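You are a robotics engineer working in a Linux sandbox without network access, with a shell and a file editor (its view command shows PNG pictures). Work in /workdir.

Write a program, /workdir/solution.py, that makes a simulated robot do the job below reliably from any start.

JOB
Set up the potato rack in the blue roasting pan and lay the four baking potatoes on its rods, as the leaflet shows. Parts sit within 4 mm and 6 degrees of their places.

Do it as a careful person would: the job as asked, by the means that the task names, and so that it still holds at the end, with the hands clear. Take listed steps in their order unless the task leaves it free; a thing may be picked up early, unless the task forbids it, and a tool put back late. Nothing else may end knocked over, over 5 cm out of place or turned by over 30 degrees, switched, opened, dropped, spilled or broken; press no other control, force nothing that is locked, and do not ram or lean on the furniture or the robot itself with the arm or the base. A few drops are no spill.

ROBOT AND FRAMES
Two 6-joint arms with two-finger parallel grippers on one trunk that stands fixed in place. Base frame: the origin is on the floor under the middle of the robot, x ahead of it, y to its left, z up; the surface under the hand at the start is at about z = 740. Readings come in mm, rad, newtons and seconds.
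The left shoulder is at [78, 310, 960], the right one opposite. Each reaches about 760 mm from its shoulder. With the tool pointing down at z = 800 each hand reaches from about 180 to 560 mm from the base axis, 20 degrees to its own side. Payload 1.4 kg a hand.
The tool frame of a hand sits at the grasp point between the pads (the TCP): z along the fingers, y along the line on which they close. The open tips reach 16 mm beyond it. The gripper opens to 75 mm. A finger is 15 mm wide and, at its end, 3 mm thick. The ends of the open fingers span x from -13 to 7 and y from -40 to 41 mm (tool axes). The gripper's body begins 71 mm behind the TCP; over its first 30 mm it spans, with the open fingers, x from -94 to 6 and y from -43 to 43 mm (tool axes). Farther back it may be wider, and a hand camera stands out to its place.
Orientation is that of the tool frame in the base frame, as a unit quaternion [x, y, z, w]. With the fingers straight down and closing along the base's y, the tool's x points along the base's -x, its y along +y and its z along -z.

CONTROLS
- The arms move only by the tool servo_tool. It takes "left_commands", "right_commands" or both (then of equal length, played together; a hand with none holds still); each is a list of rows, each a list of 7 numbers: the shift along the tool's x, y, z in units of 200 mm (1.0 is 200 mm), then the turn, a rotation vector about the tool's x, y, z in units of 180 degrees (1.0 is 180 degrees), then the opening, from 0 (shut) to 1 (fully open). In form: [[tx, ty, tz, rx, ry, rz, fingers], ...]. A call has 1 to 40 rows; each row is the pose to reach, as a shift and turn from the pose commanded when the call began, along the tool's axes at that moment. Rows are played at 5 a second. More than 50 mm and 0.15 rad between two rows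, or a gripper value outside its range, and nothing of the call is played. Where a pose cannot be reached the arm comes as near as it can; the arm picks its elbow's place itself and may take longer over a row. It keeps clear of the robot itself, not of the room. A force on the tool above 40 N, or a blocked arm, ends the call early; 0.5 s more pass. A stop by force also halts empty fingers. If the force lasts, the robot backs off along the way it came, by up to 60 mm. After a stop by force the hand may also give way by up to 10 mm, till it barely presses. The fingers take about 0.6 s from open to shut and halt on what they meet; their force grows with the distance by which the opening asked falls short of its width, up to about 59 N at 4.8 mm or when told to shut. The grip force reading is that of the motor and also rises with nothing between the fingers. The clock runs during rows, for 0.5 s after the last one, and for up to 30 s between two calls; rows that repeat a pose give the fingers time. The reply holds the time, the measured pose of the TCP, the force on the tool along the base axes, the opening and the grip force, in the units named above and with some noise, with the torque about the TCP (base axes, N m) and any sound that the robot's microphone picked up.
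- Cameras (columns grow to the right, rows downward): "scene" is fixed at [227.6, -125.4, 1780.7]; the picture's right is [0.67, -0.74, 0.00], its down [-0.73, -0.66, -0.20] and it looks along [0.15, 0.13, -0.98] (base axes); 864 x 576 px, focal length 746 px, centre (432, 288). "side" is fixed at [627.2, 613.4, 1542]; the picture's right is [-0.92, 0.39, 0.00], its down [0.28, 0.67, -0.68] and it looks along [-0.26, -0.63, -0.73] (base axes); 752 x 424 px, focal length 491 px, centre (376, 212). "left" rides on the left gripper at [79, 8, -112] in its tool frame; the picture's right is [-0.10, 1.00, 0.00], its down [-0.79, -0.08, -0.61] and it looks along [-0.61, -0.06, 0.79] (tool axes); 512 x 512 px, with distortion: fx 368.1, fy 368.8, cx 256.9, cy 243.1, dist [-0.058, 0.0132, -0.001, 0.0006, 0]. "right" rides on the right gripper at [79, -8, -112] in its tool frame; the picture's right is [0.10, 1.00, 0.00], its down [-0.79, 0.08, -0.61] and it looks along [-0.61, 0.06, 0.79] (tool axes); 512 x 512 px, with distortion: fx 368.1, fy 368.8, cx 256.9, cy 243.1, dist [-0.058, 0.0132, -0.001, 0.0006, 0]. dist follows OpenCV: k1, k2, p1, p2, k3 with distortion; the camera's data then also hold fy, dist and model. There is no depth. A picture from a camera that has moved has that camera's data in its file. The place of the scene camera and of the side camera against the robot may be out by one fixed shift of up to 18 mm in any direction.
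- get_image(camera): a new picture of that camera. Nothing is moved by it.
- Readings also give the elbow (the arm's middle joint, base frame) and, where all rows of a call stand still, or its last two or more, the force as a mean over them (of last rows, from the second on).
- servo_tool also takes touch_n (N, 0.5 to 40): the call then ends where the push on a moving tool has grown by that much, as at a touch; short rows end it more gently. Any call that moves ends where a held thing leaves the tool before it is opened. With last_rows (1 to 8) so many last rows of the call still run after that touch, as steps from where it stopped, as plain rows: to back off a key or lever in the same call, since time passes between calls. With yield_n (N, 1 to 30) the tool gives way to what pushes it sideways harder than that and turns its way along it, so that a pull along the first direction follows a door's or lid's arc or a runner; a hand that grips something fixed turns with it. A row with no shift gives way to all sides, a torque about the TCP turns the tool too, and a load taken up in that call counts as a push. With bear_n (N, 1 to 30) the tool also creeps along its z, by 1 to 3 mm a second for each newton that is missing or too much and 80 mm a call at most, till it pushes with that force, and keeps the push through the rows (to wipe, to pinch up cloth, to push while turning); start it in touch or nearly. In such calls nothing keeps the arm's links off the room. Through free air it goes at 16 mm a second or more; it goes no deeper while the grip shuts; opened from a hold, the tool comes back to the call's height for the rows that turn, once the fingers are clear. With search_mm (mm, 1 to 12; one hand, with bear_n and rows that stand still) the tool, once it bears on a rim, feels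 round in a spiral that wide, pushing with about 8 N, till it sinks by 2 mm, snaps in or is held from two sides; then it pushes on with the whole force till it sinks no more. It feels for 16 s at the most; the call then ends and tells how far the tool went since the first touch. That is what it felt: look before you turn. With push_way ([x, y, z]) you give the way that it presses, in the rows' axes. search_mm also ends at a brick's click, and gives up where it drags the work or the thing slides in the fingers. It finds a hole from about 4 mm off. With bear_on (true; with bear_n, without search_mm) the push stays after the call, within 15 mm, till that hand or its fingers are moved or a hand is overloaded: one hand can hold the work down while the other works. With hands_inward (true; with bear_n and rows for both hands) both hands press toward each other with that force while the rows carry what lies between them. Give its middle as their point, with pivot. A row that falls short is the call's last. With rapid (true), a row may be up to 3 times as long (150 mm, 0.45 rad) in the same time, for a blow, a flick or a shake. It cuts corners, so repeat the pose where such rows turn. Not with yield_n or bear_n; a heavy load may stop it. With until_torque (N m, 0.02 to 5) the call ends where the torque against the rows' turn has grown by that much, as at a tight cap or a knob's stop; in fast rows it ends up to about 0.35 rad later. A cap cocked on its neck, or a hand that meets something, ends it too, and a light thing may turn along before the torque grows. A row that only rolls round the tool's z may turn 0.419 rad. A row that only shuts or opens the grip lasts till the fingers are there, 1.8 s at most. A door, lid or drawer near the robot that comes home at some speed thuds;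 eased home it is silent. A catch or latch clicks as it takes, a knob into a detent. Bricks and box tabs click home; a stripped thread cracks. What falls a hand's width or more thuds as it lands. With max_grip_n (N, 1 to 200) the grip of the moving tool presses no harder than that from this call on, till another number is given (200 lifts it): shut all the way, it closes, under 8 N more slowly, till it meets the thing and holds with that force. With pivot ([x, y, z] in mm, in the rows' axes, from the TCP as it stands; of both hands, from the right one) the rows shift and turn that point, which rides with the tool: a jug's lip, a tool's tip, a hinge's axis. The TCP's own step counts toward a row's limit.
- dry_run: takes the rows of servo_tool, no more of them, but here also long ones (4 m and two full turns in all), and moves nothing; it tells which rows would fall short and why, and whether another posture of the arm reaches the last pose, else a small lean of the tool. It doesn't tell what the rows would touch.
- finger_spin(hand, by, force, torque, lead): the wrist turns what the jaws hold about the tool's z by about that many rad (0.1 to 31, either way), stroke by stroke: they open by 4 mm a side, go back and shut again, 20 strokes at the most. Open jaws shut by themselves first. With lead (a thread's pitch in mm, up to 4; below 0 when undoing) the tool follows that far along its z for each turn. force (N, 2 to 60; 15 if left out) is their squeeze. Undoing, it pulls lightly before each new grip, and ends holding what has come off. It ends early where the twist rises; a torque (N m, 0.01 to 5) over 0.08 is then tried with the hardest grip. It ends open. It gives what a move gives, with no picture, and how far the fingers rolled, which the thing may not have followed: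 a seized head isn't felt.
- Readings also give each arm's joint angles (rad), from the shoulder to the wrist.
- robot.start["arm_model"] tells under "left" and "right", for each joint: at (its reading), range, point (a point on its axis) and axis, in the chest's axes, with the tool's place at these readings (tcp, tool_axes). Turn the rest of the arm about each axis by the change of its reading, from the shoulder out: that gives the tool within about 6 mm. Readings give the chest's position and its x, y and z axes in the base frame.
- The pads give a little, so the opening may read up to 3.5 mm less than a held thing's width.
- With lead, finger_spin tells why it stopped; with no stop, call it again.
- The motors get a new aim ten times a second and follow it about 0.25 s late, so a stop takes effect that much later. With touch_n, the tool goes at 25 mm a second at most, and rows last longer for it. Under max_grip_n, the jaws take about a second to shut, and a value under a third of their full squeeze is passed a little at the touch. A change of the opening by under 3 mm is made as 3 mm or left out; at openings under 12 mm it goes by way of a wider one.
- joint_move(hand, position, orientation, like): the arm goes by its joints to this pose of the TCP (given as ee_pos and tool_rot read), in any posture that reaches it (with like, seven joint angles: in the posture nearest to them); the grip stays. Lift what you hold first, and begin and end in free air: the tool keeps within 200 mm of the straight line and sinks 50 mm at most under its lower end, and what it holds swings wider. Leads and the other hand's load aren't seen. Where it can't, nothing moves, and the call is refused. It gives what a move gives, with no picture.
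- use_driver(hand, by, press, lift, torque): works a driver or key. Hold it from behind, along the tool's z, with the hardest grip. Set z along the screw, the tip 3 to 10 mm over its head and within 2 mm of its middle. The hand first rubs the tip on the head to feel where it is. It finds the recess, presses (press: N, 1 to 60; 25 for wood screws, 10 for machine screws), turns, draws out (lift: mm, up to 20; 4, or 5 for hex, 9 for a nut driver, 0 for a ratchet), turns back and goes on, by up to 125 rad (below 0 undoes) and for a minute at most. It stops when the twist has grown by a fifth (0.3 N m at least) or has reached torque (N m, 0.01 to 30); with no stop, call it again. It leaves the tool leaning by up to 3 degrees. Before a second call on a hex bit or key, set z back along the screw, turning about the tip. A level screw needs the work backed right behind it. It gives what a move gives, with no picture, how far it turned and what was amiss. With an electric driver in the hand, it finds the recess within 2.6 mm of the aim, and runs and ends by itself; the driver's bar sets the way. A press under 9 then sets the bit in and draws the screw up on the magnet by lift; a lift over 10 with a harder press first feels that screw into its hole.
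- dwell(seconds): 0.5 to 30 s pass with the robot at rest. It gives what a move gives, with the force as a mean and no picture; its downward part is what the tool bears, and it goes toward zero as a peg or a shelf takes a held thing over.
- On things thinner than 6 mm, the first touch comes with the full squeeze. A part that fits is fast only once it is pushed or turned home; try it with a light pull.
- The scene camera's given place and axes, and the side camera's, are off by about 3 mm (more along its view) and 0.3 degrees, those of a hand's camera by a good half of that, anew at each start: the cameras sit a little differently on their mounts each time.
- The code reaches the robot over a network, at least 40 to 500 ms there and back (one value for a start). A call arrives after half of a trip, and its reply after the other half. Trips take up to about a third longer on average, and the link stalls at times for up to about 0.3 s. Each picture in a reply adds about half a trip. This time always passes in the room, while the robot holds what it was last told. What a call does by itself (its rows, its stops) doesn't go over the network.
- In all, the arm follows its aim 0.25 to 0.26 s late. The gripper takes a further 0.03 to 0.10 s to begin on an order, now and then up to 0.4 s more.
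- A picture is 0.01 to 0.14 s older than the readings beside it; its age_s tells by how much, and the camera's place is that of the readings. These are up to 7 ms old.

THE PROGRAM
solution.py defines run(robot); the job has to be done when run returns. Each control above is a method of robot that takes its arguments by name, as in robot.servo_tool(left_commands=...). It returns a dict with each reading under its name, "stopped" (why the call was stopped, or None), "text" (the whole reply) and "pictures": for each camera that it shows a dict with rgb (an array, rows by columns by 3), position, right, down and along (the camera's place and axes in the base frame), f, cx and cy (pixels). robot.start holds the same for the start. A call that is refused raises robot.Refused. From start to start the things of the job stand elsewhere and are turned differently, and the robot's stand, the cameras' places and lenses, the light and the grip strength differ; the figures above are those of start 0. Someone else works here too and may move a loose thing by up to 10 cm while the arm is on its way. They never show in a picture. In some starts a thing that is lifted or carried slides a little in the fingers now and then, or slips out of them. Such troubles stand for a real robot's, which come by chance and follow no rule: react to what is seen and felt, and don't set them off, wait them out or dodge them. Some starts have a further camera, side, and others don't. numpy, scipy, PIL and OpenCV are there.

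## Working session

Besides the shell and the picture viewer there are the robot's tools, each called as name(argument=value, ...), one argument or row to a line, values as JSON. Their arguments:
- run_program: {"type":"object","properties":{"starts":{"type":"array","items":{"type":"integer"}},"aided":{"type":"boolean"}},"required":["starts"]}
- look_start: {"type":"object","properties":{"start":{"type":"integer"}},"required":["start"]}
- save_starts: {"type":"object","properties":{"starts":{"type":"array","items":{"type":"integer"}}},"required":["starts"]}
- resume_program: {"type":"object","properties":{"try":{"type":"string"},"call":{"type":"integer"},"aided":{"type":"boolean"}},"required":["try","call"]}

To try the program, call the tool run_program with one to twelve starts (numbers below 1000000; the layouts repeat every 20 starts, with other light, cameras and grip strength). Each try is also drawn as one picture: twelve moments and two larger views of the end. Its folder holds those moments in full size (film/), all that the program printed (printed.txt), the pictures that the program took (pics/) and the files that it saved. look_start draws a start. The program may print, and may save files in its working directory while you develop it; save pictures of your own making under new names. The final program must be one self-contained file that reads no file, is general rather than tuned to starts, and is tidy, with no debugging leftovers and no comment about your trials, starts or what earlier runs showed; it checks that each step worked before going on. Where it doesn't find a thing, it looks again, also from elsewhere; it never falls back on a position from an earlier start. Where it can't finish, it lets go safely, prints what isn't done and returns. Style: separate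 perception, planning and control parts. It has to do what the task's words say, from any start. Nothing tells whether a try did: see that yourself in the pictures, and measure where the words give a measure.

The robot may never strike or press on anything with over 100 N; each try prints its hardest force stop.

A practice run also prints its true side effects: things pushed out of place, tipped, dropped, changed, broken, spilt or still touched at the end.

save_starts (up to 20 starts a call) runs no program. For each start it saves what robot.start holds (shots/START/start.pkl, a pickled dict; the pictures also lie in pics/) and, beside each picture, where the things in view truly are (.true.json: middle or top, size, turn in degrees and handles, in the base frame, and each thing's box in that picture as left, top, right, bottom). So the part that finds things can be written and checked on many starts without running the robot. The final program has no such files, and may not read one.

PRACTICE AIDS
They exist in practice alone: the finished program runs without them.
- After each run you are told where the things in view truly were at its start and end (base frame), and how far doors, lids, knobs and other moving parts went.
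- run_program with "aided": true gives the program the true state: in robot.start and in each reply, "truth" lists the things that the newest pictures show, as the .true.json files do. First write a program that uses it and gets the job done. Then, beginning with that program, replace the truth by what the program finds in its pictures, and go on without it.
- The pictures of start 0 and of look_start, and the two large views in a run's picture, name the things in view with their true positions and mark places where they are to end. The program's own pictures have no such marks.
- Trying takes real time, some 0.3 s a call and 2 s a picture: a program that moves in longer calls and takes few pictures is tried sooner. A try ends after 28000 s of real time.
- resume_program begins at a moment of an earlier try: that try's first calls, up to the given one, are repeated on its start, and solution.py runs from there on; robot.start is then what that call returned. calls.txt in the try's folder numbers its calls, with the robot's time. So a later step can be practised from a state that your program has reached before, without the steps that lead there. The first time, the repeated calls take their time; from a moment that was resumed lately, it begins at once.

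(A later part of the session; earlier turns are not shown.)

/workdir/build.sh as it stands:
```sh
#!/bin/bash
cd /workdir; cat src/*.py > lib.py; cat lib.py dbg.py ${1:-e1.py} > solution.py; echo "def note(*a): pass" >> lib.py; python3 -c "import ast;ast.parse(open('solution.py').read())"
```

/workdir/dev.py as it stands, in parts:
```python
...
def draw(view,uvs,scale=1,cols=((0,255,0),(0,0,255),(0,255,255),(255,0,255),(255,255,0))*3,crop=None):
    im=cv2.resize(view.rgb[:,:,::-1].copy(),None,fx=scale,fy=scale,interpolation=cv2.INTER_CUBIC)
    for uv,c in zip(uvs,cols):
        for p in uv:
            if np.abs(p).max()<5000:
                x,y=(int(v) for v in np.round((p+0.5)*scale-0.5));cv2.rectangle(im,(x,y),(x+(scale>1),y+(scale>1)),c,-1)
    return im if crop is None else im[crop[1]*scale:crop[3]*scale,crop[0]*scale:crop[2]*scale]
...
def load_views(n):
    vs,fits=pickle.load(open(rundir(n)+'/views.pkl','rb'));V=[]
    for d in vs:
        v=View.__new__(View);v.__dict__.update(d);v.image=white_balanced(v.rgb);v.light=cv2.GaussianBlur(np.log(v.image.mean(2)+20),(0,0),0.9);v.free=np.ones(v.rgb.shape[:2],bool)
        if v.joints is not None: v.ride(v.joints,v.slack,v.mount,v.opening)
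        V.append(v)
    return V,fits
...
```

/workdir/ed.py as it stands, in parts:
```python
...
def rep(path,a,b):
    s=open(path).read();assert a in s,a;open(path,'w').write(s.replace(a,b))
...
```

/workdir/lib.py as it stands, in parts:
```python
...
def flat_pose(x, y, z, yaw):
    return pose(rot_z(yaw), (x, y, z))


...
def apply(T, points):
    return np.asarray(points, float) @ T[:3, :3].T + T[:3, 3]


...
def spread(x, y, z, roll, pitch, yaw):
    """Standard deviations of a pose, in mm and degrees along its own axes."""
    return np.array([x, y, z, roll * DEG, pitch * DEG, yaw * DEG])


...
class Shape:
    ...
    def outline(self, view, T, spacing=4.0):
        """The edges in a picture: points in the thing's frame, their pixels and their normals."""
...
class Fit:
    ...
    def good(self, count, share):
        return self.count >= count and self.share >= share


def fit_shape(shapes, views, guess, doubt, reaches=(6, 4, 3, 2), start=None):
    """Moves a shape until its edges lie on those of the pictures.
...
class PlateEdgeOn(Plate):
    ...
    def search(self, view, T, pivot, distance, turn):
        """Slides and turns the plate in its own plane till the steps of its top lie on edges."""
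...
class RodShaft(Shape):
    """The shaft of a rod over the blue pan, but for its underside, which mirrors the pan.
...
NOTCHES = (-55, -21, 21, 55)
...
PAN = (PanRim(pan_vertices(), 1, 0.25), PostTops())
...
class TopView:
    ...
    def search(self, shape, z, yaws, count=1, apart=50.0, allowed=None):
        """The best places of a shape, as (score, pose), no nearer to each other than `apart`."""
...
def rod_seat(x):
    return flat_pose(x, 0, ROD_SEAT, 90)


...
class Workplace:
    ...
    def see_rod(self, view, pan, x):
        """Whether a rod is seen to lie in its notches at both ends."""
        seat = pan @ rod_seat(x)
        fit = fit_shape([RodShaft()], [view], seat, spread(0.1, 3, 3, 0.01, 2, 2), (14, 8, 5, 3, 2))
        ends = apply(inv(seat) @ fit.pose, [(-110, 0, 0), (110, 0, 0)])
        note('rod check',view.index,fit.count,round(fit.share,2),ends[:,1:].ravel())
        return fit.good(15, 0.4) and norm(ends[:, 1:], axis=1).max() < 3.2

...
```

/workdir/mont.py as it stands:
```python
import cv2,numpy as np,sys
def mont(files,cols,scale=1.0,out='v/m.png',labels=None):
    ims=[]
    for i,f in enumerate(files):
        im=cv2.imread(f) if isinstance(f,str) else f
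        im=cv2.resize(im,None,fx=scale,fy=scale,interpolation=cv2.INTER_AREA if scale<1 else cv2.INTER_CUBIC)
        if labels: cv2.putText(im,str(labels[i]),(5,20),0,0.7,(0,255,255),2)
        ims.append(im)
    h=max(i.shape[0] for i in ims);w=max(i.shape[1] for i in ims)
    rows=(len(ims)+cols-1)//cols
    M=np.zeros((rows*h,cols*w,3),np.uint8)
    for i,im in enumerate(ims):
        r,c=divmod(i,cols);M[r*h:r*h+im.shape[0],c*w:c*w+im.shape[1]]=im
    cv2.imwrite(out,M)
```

```bash
cd /workdir && cat src/30_calib.py src/35_scene.py src/40_plan.py
```

```text
def adjoint(T):
    """Carries a small motion of a frame over to the frame T that rides on it."""
    R, (x, y, z) = T[:3, :3].T, T[:3, 3]
    return np.block([[R, -R @ np.array([[0, -z, y], [z, 0, -x], [-y, x, 0]])], [np.zeros((3, 3)), R]])


class Calibration:
    """Where the hands and cameras truly are, worked out from sightings of things on the table.

    Each arm has an offset and some play in every joint, and its camera sits a little off on its
    mount. The unknowns are these, the table's height, and x, y and yaw of each mark (a thing
    that stood still while it was sighted).
    """

    SCATTER = 0.09 * DEG
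    ARM_PRIOR = np.r_[np.zeros(12), np.array([0.15, 0.05, 0.04, 0.04, 0.06, 0.07]) * DEG]
    ARM_SIGMA = np.r_[np.full(6, 2.0 * DEG), spread(1.5, 1.5, 1.5, 0.2, 0.2, 0.2), np.full(6, 0.04 * DEG)]
    TABLE = 36

    def __init__(self, chains):
        self.chains = chains
        self.prior = np.r_[self.ARM_PRIOR, self.ARM_PRIOR, 0.0]
        self.sigma = np.r_[self.ARM_SIGMA, self.ARM_SIGMA, 2.0]
        self.values = self.prior.copy()
        self.covariance = np.diag(self.sigma ** 2)
        self.sightings = []

    @property
    def table(self):
        return TABLE_Z + self.values[self.TABLE]

    def offsets(self, hand):
        return self.values[18 * HANDS.index(hand):][:6]

    def mount_error(self, hand):
        return from_twist(self.values[18 * HANDS.index(hand) + 6:][:6])

    def play(self, hand):
        return self.values[18 * HANDS.index(hand) + 12:][:6]

    def angles(self, hand, readings, slack):
        """The true joint angles; slack tells to which side (-1 to 1) each joint's play is taken up."""
        return readings + self.offsets(hand) - self.play(hand) * slack

    def tool(self, view):
        return self.chains[view.name].forward(self.angles(view.name, view.joints, view.slack))

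    def camera(self, view):
        return self.tool(view) @ view.mount @ self.mount_error(view.name)

    def new_mark(self, T, doubt):
        """Adds a mark believed at T, give or take so many mm, and returns its handle."""
        start = [T[0, 3], T[1, 3], heading(T) * DEG]
        sigma = [doubt, doubt, doubt / 200]
        self.prior, self.values = np.r_[self.prior, start], np.r_[self.values, start]
        self.sigma = np.r_[self.sigma, sigma]
        self.covariance = block_diag(self.covariance, np.diag(np.square(sigma)))
        return len(self.values) - 3

    def mark(self, k):
        return flat_pose(*self.values[k:k + 2], self.table, self.values[k + 2] / DEG)

    def _model(self, view, k):
        """How the mark's place in the camera changes with the unknowns, and the noise in it."""
        at, arm = self.mark(k), 18 * HANDS.index(view.name)
        joints = self.chains[view.name].jacobian(view.joints + self.offsets(view.name), at)
        J = np.zeros((6, len(self.values)))
        J[:, arm:arm + 6], J[:, arm + 12:arm + 18] = -joints, joints * view.slack
        J[:, arm + 6:arm + 12] = -adjoint(inv(self.camera(view)) @ at)
        J[:3, k:k + 2], J[5, k + 2], J[2, self.TABLE] = at[:2, :3].T, 1, 1
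        loose = spread(0.4, 0.4, 0.4, 0.08, 0.08, 0.08) * np.interp(view.joints[2], [28 * DEG, 58 * DEG], [6, 1])
        return J, joints @ joints.T * self.SCATTER ** 2 + np.diag(loose ** 2)

    def doubt(self, view, k):
        """The covariance of where a mark will be found by a view."""
        J, noise = self._model(view, k)
        return J @ self.covariance @ J.T + noise

    def add(self, view, k, fit):
        self.sightings.append((view, k, inv(view.pose) @ fit.measured, inv(fit.information + 1e-9 * np.eye(6))))
        self.solve()

    def solve(self):
        """Updates the unknowns, and returns how badly each sighting agrees with them."""
        for _ in range(3):
            information = np.diag(self.sigma ** -2.0)
            pull, misses = (self.prior - self.values) / self.sigma ** 2, []
            for view, k, seen, covariance in self.sightings:
                J, noise = self._model(view, k)
                miss = to_twist(inv(self.mark(k)) @ self.camera(view) @ seen)
                weight = inv(covariance + noise)
                misses.append(np.sqrt(abs(miss @ weight @ miss)))
                weight = weight * min(1.0, 3.5 / misses[-1])
                information, pull = information + J.T @ weight @ J, pull + J.T @ weight @ miss
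            self.covariance = inv(information)
            self.values = self.values + self.covariance @ pull
        return np.array(misses)


class Landmark:
    """A thing that stands flat on the table, followed from picture to picture."""

    def __init__(self, outline, shapes, calibration, T):
        self.outline, self.shapes, self.calibration = outline, shapes, calibration
        self.mark = calibration.new_mark(T, 12.0)

    @property
    def pose(self):
        return self.calibration.mark(self.mark)

    @property
    def vague(self):
        """Whether it is known only from afar."""
        return np.trace(self.calibration.covariance[self.mark:self.mark + 2, self.mark:self.mark + 2]) > 100

    def touched(self, doubt=1.5):
        """Allows for the thing having been nudged."""
        self.mark = self.calibration.new_mark(self.pose, doubt)

    def moved_to(self, T):
        self.mark = self.calibration.new_mark(T, 8.0)

    def sight(self, view, covers=()):
        """Fits the thing in a view near where it was, and lets the calibration learn from that.

        Returns its pose as this view has it, or None if it isn't there.
        """
        view.pose = self.calibration.camera(view)
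        doubt = self.calibration.doubt(view, self.mark)
        shapes = [shape.covered(covers) for shape in self.shapes]
        starts, least = [self.pose @ shift(x, 0, z) for x, z in ((0, 0), (4, -4), (-4, 4), (4, 4), (-4, -4))], (35, 0.55)
        if np.sqrt(doubt[0, 0] + doubt[1, 1]) > 8:
            offsets = np.random.default_rng(0).multivariate_normal(np.zeros(6), doubt / 3, 6)
            starts = [self.pose, self._search(view, 60, 9)] + [self.pose @ from_twist(offset) for offset in offsets]
            starts = [fit_shape([self.outline.covered(covers)], [view], self.pose, doubt, (30, 24, 16, 10, 6), T).pose
                      for T in starts]
            least = (55, 0.7)
        fit = max((fit_shape(shapes, [view], self.pose, 2 * doubt, (10, 6, 4, 3, 2), T) for T in starts),
                  key=lambda fit: fit.count)
        miss = to_twist(inv(self.pose) @ fit.pose)
        if not fit.good(*least) or miss @ np.linalg.solve(doubt, miss) > 40:
            return None
        self.calibration.add(view, self.mark, fit)
        return self.calibration.camera(view) @ inv(view.pose) @ fit.pose

    def find_again(self, view, covers=()):
        """Looks for the thing in a wider area, in case it has been moved."""
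        view.pose = self.calibration.camera(view)
        start, doubt = self._search(view, 130, 45), spread(10, 10, 2, 0.4, 0.4, 5)
        T = fit_shape([self.outline.covered(covers)], [view], start, doubt, (24, 16, 10, 6)).pose
        fit = fit_shape([shape.covered(covers) for shape in self.shapes], [view], start, doubt, (10, 6, 4, 3, 2), T)
        if not fit.good(60, 0.7):
            return None
        self.mark = self.calibration.new_mark(fit.pose, 4.0)
        return self.sight(view, covers)

    def _search(self, view, distance, turn):
        T = self.pose
        top = TopView(view, T[:2, 3] - distance - 160, T[:2, 3] + distance + 160, T[2, 3] + 16)
        return top.search(self.outline, T[2, 3], heading(T) + np.arange(-turn, turn + 1, 3),
                          allowed=lambda places: norm(places[..., :2] - T[:2, 3], axis=-1) < distance)[0][1]


def level(T):
    return flat_pose(*T[:3, 3], heading(T))


def survey(view, known=None):
    """The rough places of the things in a picture from above, added to those known; None for what isn't seen."""
    found = dict(known or {"pan": None, "rest": None, "holder": None, "potatoes": []})
    top = TopView(view, (200, -640), (800, 580), TABLE_Z + 18)
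    kinds = {"pan": PAN, "rest": REST, "holder": HOLDER}

    def on(name, places, margin):
        if found[name] is None:
            return np.zeros(places.shape[:2], bool)
        return (np.abs(apply(inv(found[name]), places)[..., :2]) < kinds[name][0].vertices.max(0)[:2] + margin).all(-1)

    def free(places):
        return ~np.any([on(name, places, 15) for name in kinds], 0)

    for name, shapes in kinds.items():
        if found[name] is None:
            score, T = top.search(shapes[0], TABLE_Z, range(-90, 90, 3), allowed=free)[0]
            if score > (0.4 if name == "pan" else 0.56):
                T = fit_shape(shapes, [view], T, spread(4, 4, 0.1, 0.01, 0.01, 2), (5, 4, 3)).pose
                found[name] = facing(level(T), (1, 0, 0))
    high = TopView(view, (200, -640), (800, 580), TABLE_Z + POTATO_SEAT)
    spots = (top.search(POTATO, TABLE_Z + POTATO_HEIGHT, range(-90, 90, 10), 4, allowed=free)
             + high.search(POTATO, high.z, range(-90, 90, 10), 4, allowed=lambda places: on("pan", places, 5)))
    for score, T in sorted(spots, key=lambda spot: -spot[0]):
        if score > 0.65 and all(norm(T[:2, 3] - other[:2, 3]) > 45 for other in found["potatoes"]):
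            found["potatoes"] = (found["potatoes"] + [T])[:4]
    return found
# ======================================================================================
# PLANNING
# ======================================================================================

def grasp(pitch, roll, point):
    """The tool's pose in a thing's frame: closing across it, with the camera on its -x side."""
    return pose(rot_x(roll) @ rot_y(-pitch) @ DOWN, point)


def lifted(T, height):
    return shift(0, 0, height) @ T


def aim_camera(mount, target, yaw, pitch, distance, row_angle):
    """The tool's pose that puts a target so far from the camera, and so many degrees up the picture."""
    R = rot_z(yaw) @ rot_y(-pitch) @ DOWN
    sight = apply(mount, distance * np.array([0, -np.sin(row_angle * DEG), np.cos(row_angle * DEG)]))
    return pose(R, np.asarray(target, float) - R @ sight)


def hand_balls(opening):
    """The hand as balls in the tool's frame: x, y, z and radius."""
    balls = [(85, 0, -122, 24), (45, 0, -130, 22), (-44, 0, -135, 42), (-44, 0, -185, 42)]
    for side in (1, -1):
        y = opening / 2
        balls += [(2, side * (y + 1.5), 13, 4), (-2, side * (y + 3), 0, 7), (-6, side * (y + 6), -18, 11),
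                  (-12, side * (y + 10), -42, 17), (-36, side * (y + 10), -55, 15),
                  (-12, side * max(28, y + 12), -82, 20), (-74, side * max(28, y + 12), -88, 20)]
    return np.array(balls, float)


def box_balls(low, high, radius):
    """A long thing as a row of balls along its x."""
    xs = np.linspace(low[0] + radius, high[0] - radius, int((high[0] - low[0]) / 14) + 1)
    zs = np.unique([low[2] + radius, high[2] - radius])
    return np.array([(x, 0, z, radius) for x in xs for z in zs], float)


def moved_balls(T, balls):
    return np.c_[apply(T, balls[:, :3]), balls[:, 3]]


class Room:
    """What the arms have to keep clear of: the table and a set of named boxes."""

    def __init__(self):
        self.boxes, self.table = {}, TABLE_Z

    def put(self, name, T, low, high, rounding=0.0):
        self.boxes[name] = (inv(T), (np.asarray(low) + high) / 2, (np.asarray(high) - low) / 2 - rounding, rounding)

    def drop(self, name):
        self.boxes.pop(name, None)

    def clearance(self, balls, ignore=()):
        least = (balls[:, 2] - balls[:, 3]).min() - self.table
        for name, (to_box, middle, half, rounding) in self.boxes.items():
            if name not in ignore and name[0] not in ignore:
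                beyond = np.abs(apply(to_box, balls[:, :3]) - middle) - half
                gaps = norm(np.maximum(beyond, 0), axis=1) + np.minimum(beyond.max(1), 0) - balls[:, 3]
                least = min(least, gaps.min() - rounding)
        return least


class Planner:
    """Postures and paths for one arm, in its true joint angles."""

    SEED = np.array([0.0, 0.8, 1.2, 0.6, 1.57, 0.0])

    def __init__(self, hand, calibration, room):
        self.hand, self.calibration, self.room = hand, calibration, room
        self.chain = calibration.chains[hand]
        self.load = np.zeros((0, 4))
        self.opening = 75.0
        self.other_arm = np.zeros((0, 4))

    def angles(self, T, margin=0.07, seed=None):
        """The angles for a pose, or None unless it is well within reach."""
        if seed is None:
            seed = self.SEED + [np.arctan2(T[1, 3] - 310 * SIDE[self.hand], T[0, 3] - 78), 0, 0, 0, 0, 0]
        q = self.chain.inverse(T, seed)
        if q is None:
            return None
        readings = q - self.calibration.offsets(self.hand)
        room = min((readings - self.chain.range[:, 0]).min(), (self.chain.range[:, 1] - readings).min())
        return q if room > margin and readings[2] > 0.38 + margin else None

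    def balls(self, q):
        """The arm, the hand and what it holds, as balls in the base frame."""
        T, joints, _ = self.chain.frames(q)
        forearm = [np.r_[joints[2] + (joints[3] - joints[2]) * t, 42] for t in (0, 0.33, 0.67, 1)]
        return np.vstack([moved_balls(T, np.vstack([hand_balls(self.opening), self.load])), forearm])

    def clearance(self, q, ignore=()):
        balls = self.balls(q)
        least = self.room.clearance(balls, ignore)
        trunk = np.hypot(np.maximum(balls[:, 0] - 130, 0), np.maximum(np.abs(balls[:, 1]) - 150, 0))
        least = min(least, (trunk - balls[:, 3]).min())
        if len(self.other_arm):
            gaps = norm(balls[:, None, :3] - self.other_arm[:, :3], axis=2) - balls[:, 3:] - self.other_arm[:, 3]
            least = min(least, gaps.min() - 20)
        return least

    def cheapest(self, choices, gap):
        """Of some (cost, pose) in rising order, the best pose that has that much room and little strain."""
        best = (np.inf, None)
        for cost, T in choices:
            if cost >= best[0]:
                break
            q = self.angles(T)
            if q is not None and cost + 4 * self.strain(T) < best[0] and self.clearance(q) >= gap:
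                best = (cost + 4 * self.strain(T), T)
        return best[1]

    def strain(self, T):
        """0 for a pose that the arm takes with its elbow well bent, 1 at full stretch, infinite beyond that."""
        q = self.angles(T, 0.04)
        return np.inf if q is None else max(0.0, (58 - q[2] / DEG) / 32)

    def leaning(self, seat, held, price=0.025):
        """A seat, rolled toward the robot as far as that saves more strain than `price` for each degree."""
        seats = {lean: seat @ pose(rot_x(SIDE[self.hand] * lean)) for lean in range(0, 40, 2)}
        return seats[min(seats, key=lambda lean: self.strain(seats[lean] @ inv(held)) + price * lean)]

    def raised(self, q, frame, height):
        """The angles at which the shoulder alone has raised a frame on the tool."""
        rate = frame[2, :3] @ self.chain.jacobian(q, frame)[:3, 1]
        return q + [0, height / rate, 0, 0, 0, 0]

    def between(self, a, b, step):
        """Angles on the way from a to b, about `step` mm apart at the tool."""
        A, B = self.chain.forward(a), self.chain.forward(b)
        length = max(norm(B[:3, 3] - A[:3, 3]), 300 * norm(rotvec(inv(A) @ B)), 300 * np.abs(b - a).max())
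        count = max(1, int(np.ceil(length / step)))
        return [a + (b - a) * k / count for k in range(1, count + 1)]

    def straight(self, q, T, step):
        """Angles that take the tool along a straight line; None if that leaves the arm's reach."""
        A, path = self.chain.forward(q), []
        way = to_twist(inv(A) @ T)
        count = max(1, int(np.ceil(max(norm(way[:3]), 300 * norm(way[3:])) / step)))
        for k in range(1, count + 1):
            q = self.angles(A @ from_twist(way * k / count), 0.01, q)
            if q is None:
                return None
            path.append(q)
        return path

    def route(self, q, T, gap=15.0):
        """Waypoints to a pose that keep clear of everything; None if there are none."""
        goal = self.angles(T, 0.02)
        if goal is None:
            return None
        A, ends = self.chain.forward(q), (self.clearance(q), self.clearance(goal))
        detours = [(0, 0), (25, 0), (50, 0), (40, 50), (85, 0), (80, 60), (130, 40), (110, 130)]
        leave = [self._detour(A, q, *d) for d in detours]
        enter = [self._detour(T, goal, *d) for d in detours]
        for i, j in sorted(itertools.product(range(len(detours)), repeat=2), key=lambda p: (max(p), sum(p))):
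            if leave[i] is None or enter[j] is None:
                continue
            waypoints = [q] + [leave[i]] * (i > 0) + [enter[j]] * (j > 0) + [goal]
            path = [p for a, b in zip(waypoints, waypoints[1:]) for p in self.between(a, b, 15)]
            if all(self.clearance(p) >= min(gap, ends[0] - 2 + 2 * k, ends[1] - 2 + 2 * (len(path) - 1 - k))
                   for k, p in enumerate(path)):
                return waypoints[1:]
        return None

    def _detour(self, T, q, up, back):
        inward = unit([78 - T[0, 3], 310 * SIDE[self.hand] - T[1, 3], 0])
        angles = self.angles(shift(*(back * inward + [0, 0, up])) @ T, 0.03, q)
        return self.raised(q, T, up) if angles is None and not back else angles


def potato_grip(pitch, roll):
    return grasp(pitch, roll, (0, 0, 0)) @ shift(0, 0, -9)


POTATO_APPROACH = shift(-15, 0, -55)
Move = collections.namedtuple("Move", "cost hand potato place pitch grip roll")


def plan_potato(planner, potato, place, seat, most_roll, most_strain, failures):
    """The best way for one arm to take a potato and lay it on a seat; None if there is none.

    The potato may be left rolled by `most_roll`. Ways that have failed cost more.
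    """
    def roomy(T, gap):
        return (planner.room.clearance(moved_balls(T, hand_balls(53)), [("potato", potato)]) > 2.3
                and planner.room.clearance(moved_balls(T, hand_balls(68)), [("potato", potato)]) > gap)

    body = moved_balls(seat, box_balls((-44, 0, -24), (44, 0, 24), 24))
    if planner.room.clearance(body, [("potato", potato), "rod", "plate", "pan"]) < 0:
        return None
    ways = []
    for pitch, lean in itertools.product((18, 25, 32, 38, 44, 50), range(-15, 22, 3)):
        roll = SIDE[planner.hand] * lean
        strain = planner.strain(seat @ potato_grip(pitch, roll))
        if strain < most_strain and roomy(seat @ potato_grip(pitch, roll), 1):
            cost = 2 * strain + (lean / 22) ** 2 + ((pitch - 27) / 22) ** 2 + failures[planner.hand, place, pitch]
            ways += [(cost + bool(left) * (1 + abs(left) / 20), pitch, roll, left)
                     for left in range(-most_roll, most_roll + 1, 3)]
    shoulder = np.array([78, 310 * SIDE[planner.hand], 0])
    lying = upright(potato.pose, (potato.pose[:3, 3] - shoulder) * [1, 1, 0])
    for cost, pitch, roll, left in sorted(ways):
        T = lying @ potato_grip(pitch, roll - left)
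        if (abs(roll - left) < 23 and roomy(T, 3) and planner.strain(T) < most_strain + 0.15
                and planner.strain(T @ POTATO_APPROACH) < 1):
            return Move(cost, planner.hand, potato, place, pitch, inv(potato.pose) @ T, left)
    return None
```

```bash
cd /workdir && cat r5.py dbg.py e1.py dev.py ed.py
```

```text
from dev import *
import re
# re-run the rod check on saved views: the pan is refitted from its logged pose
for d in sorted(glob.glob('runs/023_*')):
    s=int(d.split('start')[1]);V,F=load_views((23,s));L=open(d+'/log.txt').read();out=[]
    m=re.search(r'pan \[(.*?)\]',L[L.index('chi'):]);p=np.array(m.group(1).split(),float);P=flat_pose(*p[:3],p[5])
    for t,i in re.findall(r"left True \('TRUE', \[(.*?),.*\n(?:   fit.*\n)*rod check (\d+)",L):
        v=V[int(i)];x=min(NOTCHES,key=lambda n:abs(n-float(t)));pan=fit_shape(PAN,[v],P,spread(2,2,1,.3,.3,.5),(10,6,4,3,2)).pose
        seat=pan@rod_seat(x);fit=fit_shape([RodShaft()],[v],seat,spread(0.1,3,3,0.01,2,2),(14,8,5,3,2))
        e=apply(inv(seat)@fit.pose,[(-110,0,0),(110,0,0)]);out.append('%d %.2f %.1f,%.1f'%(fit.count,fit.share,*norm(e[:,1:],axis=1)))
    print(s,' | '.join(out))
# ---------------- dev only
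import pickle,time
np.set_printoptions(precision=2,suppress=True,linewidth=200)
def tw(T):
    t=to_twist(T);return np.r_[t[:3],t[3:]/DEG]
VIEWS=[];MOVES=[];FOLLOWS=[];FITS=[];TRUTH={};TRUTHS=[]
_look=Arm.look
def look_(s):
    v=_look(s);v.index=len(VIEWS);v.truth=TRUTH.get('t');v.opening=s.opening;VIEWS.append(v);return v
Arm.look=look_
_fit=fit_shape
def fit_shape(shapes,views,guess,doubt,reaches=(6,4,3,2),start=None):
    f=_fit(shapes,views,guess,doubt,reaches,start)
    if reaches[-1]<4:
        for v in views:
            U=[];M=[]
            for sh in shapes:
                n,p,m,_=sh.find(v,f.pose,3)
                if n: U.append(v.project(apply(f.pose,p)) if isinstance(sh,(Skin,Placed,Masked)) else sh.outline(v,f.pose)[1]);M.append(m)
            if U: FITS.append((getattr(v,'index',-1),np.vstack(U),np.vstack(M)))
        LOG.append(fmt('   fit',[getattr(v,'index',-1) for v in views],type(shapes[0]).__name__,f.count,round(f.share,2),tw(inv(guess)@f.pose)))
    return f
class Spy:
    def __init__(s,r): s.r=r;s.start=r.start;s.Refused=r.Refused;s.n=0
    def __getattr__(s,k):
        def f(**kw):
            r=getattr(s.r,k)(**kw);s.n+=1
            if k=='servo_tool': MOVES.append((s.n,kw,{a:b for a,b in r.items() if a not in ('pictures','truth')}))
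            if r.get('truth'):
                TRUTH['t']=r['truth'];TRUTHS.append((s.n,r['truth']))
            if r.get('stopped') or 'sound' in r['text'].lower(): say('  !!',s.n,r.get('stopped'),[l for l in r['text'].split('\n') if 'sound' in l.lower() or 'hear' in l.lower()])
            return r
        return f
LOG=[]
def fmt(*a): return ' '.join(str(x) for x in a)
def note(*a): LOG.append(fmt(*a))
def say(*a): note(*a);print(*a)
def rel_true(name,arm):
    p=true('pan');t=true(name)
    if not p or not t: return None
    P=flat_pose(*p[0][0][:2],740,p[0][1]+90);c,y,tilt=min(t,key=lambda x:norm(np.array(x[0])-arm.tool[:3,3]))
    return 'TRUE',apply(inv(P),c).round(1).tolist(),round((y-p[0][1]-90+45)%90-45),tilt
def rel_place(place):
    p=true('pan');t=true('potato')
    if not p or not t: return None
    P=flat_pose(*p[0][0][:2],740,p[0][1]+90);c,y,tilt=min(t,key=lambda x:norm(apply(inv(P),x[0])[:2]-place))
    return 'TRUE',(apply(inv(P),c)-[*place,68]).round(1).tolist(),round((y-p[0][1]+90)%180-90),tilt
def dump(job=None):
    open('log.txt','w').write('\n'.join(LOG))
    out=[]
    for v in VIEWS:
        w=copy.copy(v);w.image=None;w.light=None;w.free=None;out.append(w.__dict__)
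    pickle.dump((out,FITS),open('views.pkl','wb'));pickle.dump(TRUTHS,open('truths.pkl','wb'));pickle.dump((MOVES,FOLLOWS),open('moves.pkl','wb'))
def true(name):
    t=TRUTH.get('t',[]);t=t['things'] if isinstance(t,dict) else t
    return [(x['centre'],x['yaw'],x['tilt']) for x in t if name in x['name']]

_follow=Arm.follow
def follow_(s,path,*a,**k):
    r0=s.readings.copy();a0=s.angles.copy();aim0=s.aim.copy();d0=s.droop.copy()
    try: _follow(s,path,*a,**k)
    finally: FOLLOWS.append(dict(hand=s.hand,n=len(path),r0=r0,a0=a0,aim0=aim0,goal=np.array(path[-1]),a1=s.angles.copy(),r1=s.readings.copy(),aim=s.aim.copy(),droop=d0))
Arm.follow=follow_

def final_report(job):
    job.overview()
    p=true('pan')
    if not p: return
    P=flat_pose(*p[0][0][:2],740,p[0][1]+90);out=[]
    say('FINAL',' '.join('%s,%s,%s/%d/%d'%(*np.round(r[1]).astype(int),r[2],r[3]) for r in map(rel_place,LayPotatoes.PLACES) if r))
import traceback
_run=run
def run(robot):
    try: final_report(_run(Spy(robot)))
    except Exception: say(traceback.format_exc())
    finally: dump()
from lib import *
import pickle
from mont import mont
np.set_printoptions(precision=2,suppress=True,linewidth=170)
def draw(view,uvs,scale=1,cols=((0,255,0),(0,0,255),(0,255,255),(255,0,255),(255,255,0))*3,crop=None):
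    im=cv2.resize(view.rgb[:,:,::-1].copy(),None,fx=scale,fy=scale,interpolation=cv2.INTER_CUBIC)
    for uv,c in zip(uvs,cols):
        for p in uv:
            if np.abs(p).max()<5000:
                x,y=(int(v) for v in np.round((p+0.5)*scale-0.5));cv2.rectangle(im,(x,y),(x+(scale>1),y+(scale>1)),c,-1)
    return im if crop is None else im[crop[1]*scale:crop[3]*scale,crop[0]*scale:crop[2]*scale]
def old_views(run,start):
    st=pickle.load(open(f'shots/{start}/start.pkl','rb'));ch={h:Chain(st,h) for h in HANDS};V=[];prev={}
    for t,c,r,last,cmd in pickle.load(open(f'runs/{run}/log.pkl','rb')):
        v=View(r['pictures'][c]);v.name=c;v.tag=t
        if c in HANDS:
            v.joints=read_joints(ch[c],last,c);v.mount=inv(ch[c].forward(v.joints))@v.given;v.opening=last[c+'_gripper_width']
        V.append(v)
    return ch,V
def old_views(run,start):
    st=pickle.load(open(f'shots/{start}/start.pkl','rb'));ch={h:Chain(st,h) for h in HANDS};V=[];prev={}
    for t,c,r,last,cmd in pickle.load(open(f'runs/{run}/log.pkl','rb')):
        v=View(c,r['pictures'][c]);v.tag=t
        if c in HANDS:
            q=read_joints(ch[c],last,c);v.opening=last[c+'_gripper_width'];pq=prev.get(c,q);prev[c]=q;v.ride(q,np.clip((q-pq)/(0.3*DEG),-1,1),inv(ch[c].forward(q))@v.given,v.opening)
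        V.append(v)
    return ch,V
def tw(T):
    t=to_twist(T);return np.r_[t[:3],t[3:]/DEG]
def show(v,shapes,T,scale=2,crop=None,reach=3):
    U=[];M=[]
    for sh in shapes:
        p,uv,n=sh.outline(v,T)
        if len(p): o,ok=sh.match(v,uv,n,reach);U.append(uv);M.append((uv+n*o[:,None])[ok])
    return draw(v,[np.vstack(U),np.vstack(M)] if U else [],scale,crop=crop)
import json
def truth(i,name): return [x for x in json.load(open(f'shots/{i}/pics/000_scene.true.json'))['things'] if x['name']==name]
import glob
def rundir(n): return glob.glob(f'runs/{n:03d}_*' if isinstance(n,int) else f'runs/{n[0]:03d}_start{n[1]}')[0]
def load_views(n):
    vs,fits=pickle.load(open(rundir(n)+'/views.pkl','rb'));V=[]
    for d in vs:
        v=View.__new__(View);v.__dict__.update(d);v.image=white_balanced(v.rgb);v.light=cv2.GaussianBlur(np.log(v.image.mean(2)+20),(0,0),0.9);v.free=np.ones(v.rgb.shape[:2],bool)
        if v.joints is not None: v.ride(v.joints,v.slack,v.mount,v.opening)
        V.append(v)
    return V,fits
def overlay(n,idx,scale=1,cols=3,out='v/a.png',crop=None,marks=True):
    V,F=load_views(n);ims=[]
    for i in idx:
        U=[f[1] for f in F if f[0]==i];M=[f[2] for f in F if f[0]==i]
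        ims.append(draw(V[i],[np.vstack(U),np.vstack(M)] if U and marks else [],scale,crop=crop))
    mont(ims,cols,1.0,out,idx)
def follows(n,a=0,b=None):
    M,F=pickle.load(open(rundir(n)+'/moves.pkl','rb'))
    for k,f in list(enumerate(F))[a:b]:
        print(k,f['hand'][0],f['n'],'want',(f['goal']-f['a0'])/DEG,'miss',(f['a1']-f['goal'])/DEG,'aim-r',(f['aim']-f['r1'])/DEG,'droop',f['droop']/DEG)
def sub(path,a,b,new):
    s=open(path).read();i=s.index(a);j=s.index(b,i) if b else len(s);open(path,'w').write(s[:i]+new+s[j:])
def rep(path,a,b):
    s=open(path).read();assert a in s,a;open(path,'w').write(s.replace(a,b))
G,V,T,C,S,P,W,A,J=('src/%s.py'%n for n in ('10_geometry','20_view','25_things','30_calib','35_scene','40_plan','45_world','50_arm','60_job'))
```

```bash
cd /workdir && cat > r6.py <<'E'
from dev import *
import re
ims=[];lab=[]
for d in sorted(glob.glob('runs/023_*')):
    s=int(d.split('start')[1]);V,F=load_views((23,s));L=open(d+'/log.txt').read();out=[]
    m=re.search(r'pan \[(.*?)\]',L[L.index('chi'):]);p=np.array(m.group(1).split(),float);P=flat_pose(*p[:3],p[5])
    for t,i in re.findall(r"left True \('TRUE', \[(.*?),.*\n(?:   fit.*\n)*rod check (\d+)",L):
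        v=V[int(i)];x=min(NOTCHES,key=lambda n:abs(n-float(t)));pan=fit_shape(PAN,[v],P,spread(2,2,1,.3,.3,.5),(10,6,4,3,2)).pose
        seat=pan@rod_seat(x);fit=fit_shape([RodShaft()],[v],seat,spread(0.1,3,3,0.01,2,2),(14,8,5,3,2))
        e=apply(inv(seat)@fit.pose,[(-110,0,0),(110,0,0)]);out.append('%d %.2f %.1f,%.1f'%(fit.count,fit.share,*norm(e[:,1:],axis=1)))
        if norm(e[:,1:],axis=1).max()>2.6 and len(ims)<4:
            ims.append(draw(v,[RodShaft().outline(v,seat)[1],RodShaft().outline(v,fit.pose)[1]],2,crop=(0,40,512,300)));lab.append('%d %s %d'%(s,i,x))
    print(s,' | '.join(out))
mont(ims,2,1.0,'v/a.png',lab)
E
python3 r6.py
```

```text
41 47 1.00 2.3,2.0 | 40 0.93 0.1,2.9 | 42 0.81 1.1,0.4 | 41 0.93 0.4,0.5
42 45 0.96 3.1,0.5 | 32 0.73 0.1,0.6
43 40 0.85 3.7,0.6 | 51 1.00 1.6,1.2 | 41 1.00 0.3,1.0
44 41 0.87 1.3,3.0 | 50 0.98 0.2,1.2 | 44 1.00 0.5,1.1
45 38 0.81 2.8,1.7 | 50 0.98 1.4,1.2 | 44 0.96 1.2,1.1
46 47 1.00 2.8,2.5
47 40 0.85 2.4,0.2 | 41 0.91 0.7,1.3
48 47 1.00 1.8,1.9 | 43 1.00 2.3,2.2
49 46 0.98 2.2,1.8 | 37 0.86 0.4,2.0 | 43 0.83 0.5,0.3 | 41 0.91 0.3,0.7
50 43 0.91 1.2,1.8 | 43 0.84 0.5,0.2 | 41 0.93 0.0,1.3
52 43 0.91 2.5,2.5 | 36 0.82 0.4,3.2 | 42 0.82 0.8,1.1 | 39 0.87 0.5,1.2
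53 
```

View /workdir/v/a.png

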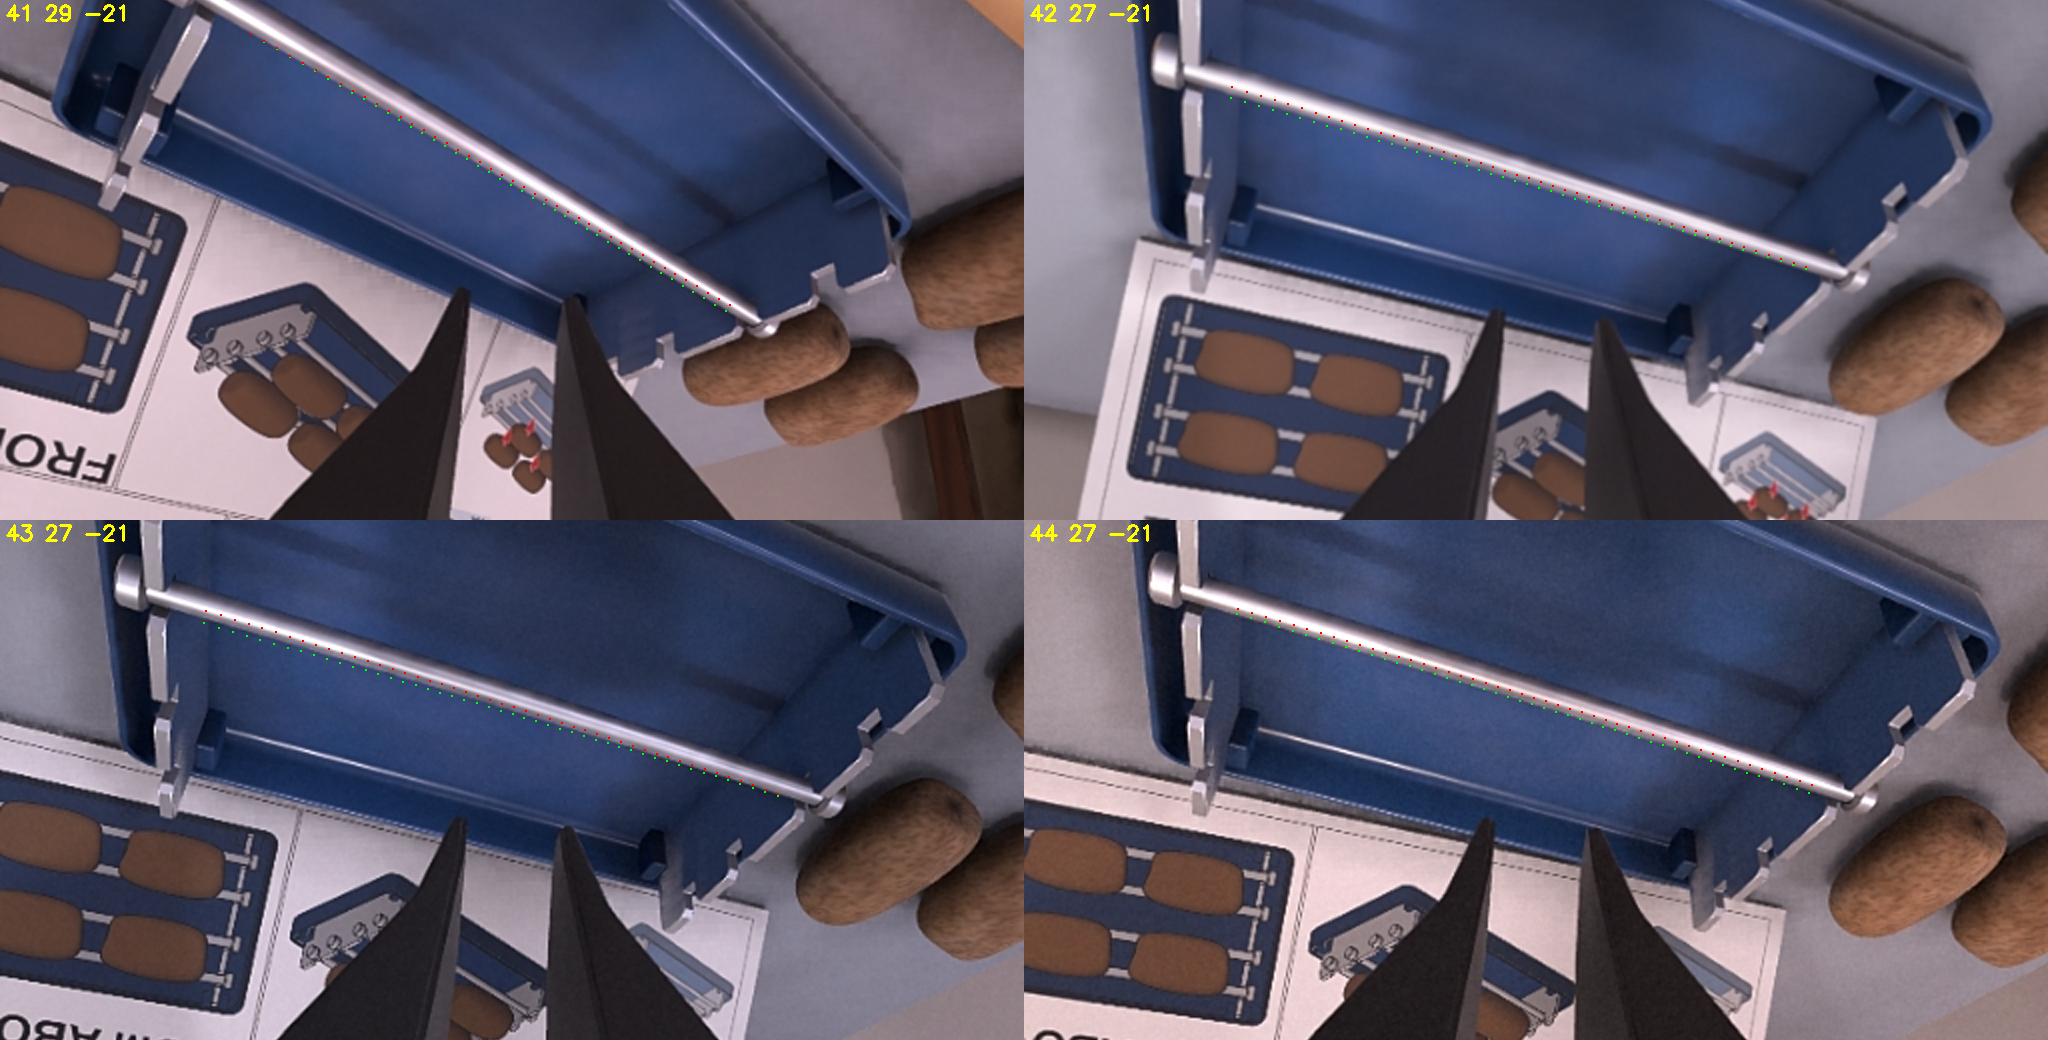

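```bash
cd /workdir && sed -i 's/(14,8,5,3,2))$/(14,8,5,5))/' r6.py && python3 r6.py
```

```text
41 47 1.00 0.5,0.0 | 43 1.00 0.3,0.0 | 52 1.00 0.8,0.2 | 44 1.00 0.3,0.4
42 47 1.00 1.0,1.0 | 44 1.00 0.2,1.8
43 47 1.00 1.2,0.3 | 51 1.00 1.4,0.6 | 42 1.00 0.2,0.4
44 47 1.00 0.5,0.4 | 51 1.00 0.1,0.5 | 44 1.00 0.3,0.4
45 47 1.00 0.6,0.3 | 51 1.00 1.2,0.5 | 46 1.00 1.1,0.3
46 47 1.00 0.9,0.3
47 47 1.00 0.5,1.7 | 45 1.00 0.7,1.1
48 47 1.00 0.1,0.5 | 43 1.00 0.3,0.8
49 47 1.00 0.5,0.7 | 43 1.00 0.5,0.7 | 52 1.00 0.1,0.2 | 45 1.00 0.4,0.2
50 47 1.00 0.8,0.7 | 51 1.00 0.8,0.9 | 44 1.00 0.1,2.2
52 47 1.00 0.6,0.1 | 44 1.00 0.6,0.2 | 51 1.00 0.5,0.2 | 45 1.00 0.3,0.2
53 Traceback (most recent call last):
  File "/workdir/r6.py", line 14, in <module>
    mont(ims,2,1.0,'v/a.png',lab)
    ~~~~^^^^^^^^^^^^^^^^^^^^^^^^^
  File "/workdir/mont.py", line 9, in mont
    h=max(i.shape[0] for i in ims);w=max(i.shape[1] for i in ims)
ValueError: max() iterable argument is empty
```

```bash
cd /workdir && python3 - <<'E'
from ed import *
rep(W,"spread(0.1, 3, 3, 0.01, 2, 2), (14, 8, 5, 3, 2))","spread(0.1, 3, 3, 0.01, 2, 2), (14, 8, 5, 5))")
rep(W,"return fit.good(15, 0.4) and norm(ends[:, 1:], axis=1).max() < 3.2","return fit.good(15, 0.6) and norm(ends[:, 1:], axis=1).max() < 3.5")
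E
./build.sh
```

```text
(no output)
```

run_program(
  starts=[41,42],
  aided=true,
)

```text
start 41: the program ran to its end; ended at 401 s after 233 calls; force stops 0; side effects: none; picture: runs/024_start41/film.png
truly, at the start (base frame, mm): roasting pan middle [585.0, 0.0, 754.0], turned -90.0 degrees; notched plate middle [394.0, 27.0, 772.0], turned -80.0 degrees; notched plate middle [441.0, 35.0, 772.0], turned -80.0 degrees; rack rod middle [490.0, -190.0, 762.0], turned 11.0 degrees; rack rod middle [496.0, -223.0, 762.0], turned 11.0 degrees; rack rod middle [502.0, -255.0, 762.0], turned 11.0 degrees; rack rod middle [508.0, -287.0, 762.0], turned 11.0 degrees; baking potato middle [484.0, 190.0, 760.0], turned -6.0 degrees; baking potato middle [486.0, 288.0, 760.0], turned 175.0 degrees; baking potato middle [611.0, 200.0, 760.0], turned -178.0 degrees; baking potato middle [610.0, 278.0, 760.0], turned 7.0 degrees; spacer sleeve middle [430.0, -480.0, 761.0], turned -90.0 degrees; spacer sleeve middle [430.0, -550.0, 761.0], turned -90.0 degrees; ricing disc middle [530.0, -450.0, 761.0], turned -90.0 degrees; disc rest middle [530.0, -450.0, 750.0], turned -90.0 degrees; press plunger middle [530.0, -550.0, 797.0], turned -90.0 degrees
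truly, at the end (base frame, mm): roasting pan middle [585.0, 0.0, 754.0], turned -90.0 degrees; notched plate middle [584.0, 109.0, 770.0], turned 0.0 degrees; notched plate middle [584.0, -110.0, 770.0], turned -180.0 degrees; rack rod middle [563.0, 0.0, 788.0], turned 90.0 degrees; rack rod middle [528.0, -2.0, 788.0], turned 90.0 degrees; rack rod middle [504.0, -255.0, 762.0], turned 11.0 degrees; rack rod middle [508.0, -287.0, 762.0], turned 11.0 degrees; baking potato middle [484.0, 190.0, 760.0], turned -6.0 degrees; baking potato middle [486.0, 288.0, 760.0], turned 175.0 degrees; baking potato middle [611.0, 200.0, 760.0], turned -178.0 degrees; baking potato middle [610.0, 278.0, 760.0], turned 7.0 degrees; spacer sleeve middle [430.0, -480.0, 761.0], turned -90.0 degrees; spacer sleeve middle [430.0, -550.0, 761.0], turned -90.0 degrees; ricing disc middle [530.0, -450.0, 761.0], turned -90.0 degrees; disc rest middle [530.0, -450.0, 750.0], turned -90.0 degrees; press plunger middle [530.0, -550.0, 797.0], turned -90.0 degrees
Trouble with rod 3: the plate isn't where it was
Trouble with rod 3: the plate isn't where it was
Trouble with rod 3: the plate isn't where it was
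Trouble with rod 3: the plate isn't where it was
Trouble with rod 3: the plate isn't where it was
Not done: rod 3, rod 4, the potatoes.
FINAL -12,252,-48/-88/13 -12,148,-48/-88/13 -63,242,-48/84/13 -63,138,-48/84/13

start 42: the program ran to its end; ended at 367 s after 230 calls; force stops 0; side effects: none; picture: runs/024_start42/film.png
truly, at the start (base frame, mm): roasting pan middle [567.0, -14.0, 754.0], turned -91.0 degrees; notched plate middle [373.0, 32.0, 772.0], turned -93.0 degrees; notched plate middle [421.0, 30.0, 772.0], turned -93.0 degrees; rack rod middle [518.0, -225.0, 762.0], turned 4.0 degrees; rack rod middle [521.0, -258.0, 762.0], turned 4.0 degrees; rack rod middle [523.0, -291.0, 762.0], turned 4.0 degrees; rack rod middle [525.0, -324.0, 762.0], turned 4.0 degrees; baking potato middle [484.0, 190.0, 760.0], turned -6.0 degrees; baking potato middle [486.0, 288.0, 760.0], turned 175.0 degrees; baking potato middle [611.0, 200.0, 760.0], turned -178.0 degrees; baking potato middle [610.0, 278.0, 760.0], turned 7.0 degrees; spacer sleeve middle [430.0, -480.0, 761.0], turned -90.0 degrees; spacer sleeve middle [430.0, -550.0, 761.0], turned -90.0 degrees; ricing disc middle [530.0, -450.0, 761.0], turned -90.0 degrees; disc rest middle [530.0, -450.0, 750.0], turned -90.0 degrees; press plunger middle [530.0, -550.0, 797.0], turned -90.0 degrees
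truly, at the end (base frame, mm): roasting pan middle [567.0, -14.0, 754.0], turned -91.0 degrees; notched plate middle [569.0, 96.0, 770.0], turned -1.0 degrees; notched plate middle [564.0, -124.0, 770.0], turned 179.0 degrees; rack rod middle [545.0, -14.0, 788.0], turned 89.0 degrees; rack rod middle [511.0, -13.0, 788.0], turned 89.0 degrees; rack rod middle [622.0, -15.0, 788.0], turned 89.0 degrees; rack rod middle [525.0, -324.0, 762.0], turned 4.0 degrees; baking potato middle [484.0, 190.0, 760.0], turned -6.0 degrees; baking potato middle [486.0, 288.0, 760.0], turned 175.0 degrees; baking potato middle [611.0, 200.0, 760.0], turned -178.0 degrees; baking potato middle [610.0, 278.0, 760.0], turned 7.0 degrees; spacer sleeve middle [430.0, -480.0, 761.0], turned -90.0 degrees; spacer sleeve middle [430.0, -550.0, 761.0], turned -90.0 degrees; ricing disc middle [530.0, -450.0, 761.0], turned -90.0 degrees; disc rest middle [530.0, -450.0, 750.0], turned -90.0 degrees; press plunger middle [530.0, -550.0, 797.0], turned -90.0 degrees
Trouble with rod 3: the rod isn't seen to lie in its notches
Trouble with rod 3: the fingers missed the rod
Trouble with rod 3: the fingers missed the rod
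Trouble with rod 3: the fingers missed the rod
Trouble with rod 3: the fingers missed the rod
Not done: rod 3, rod 4, the potatoes.
FINAL 2,267,-48/-87/13 2,163,-48/-87/13 -48,254,-48/85/13 -48,150,-48/85/13
```

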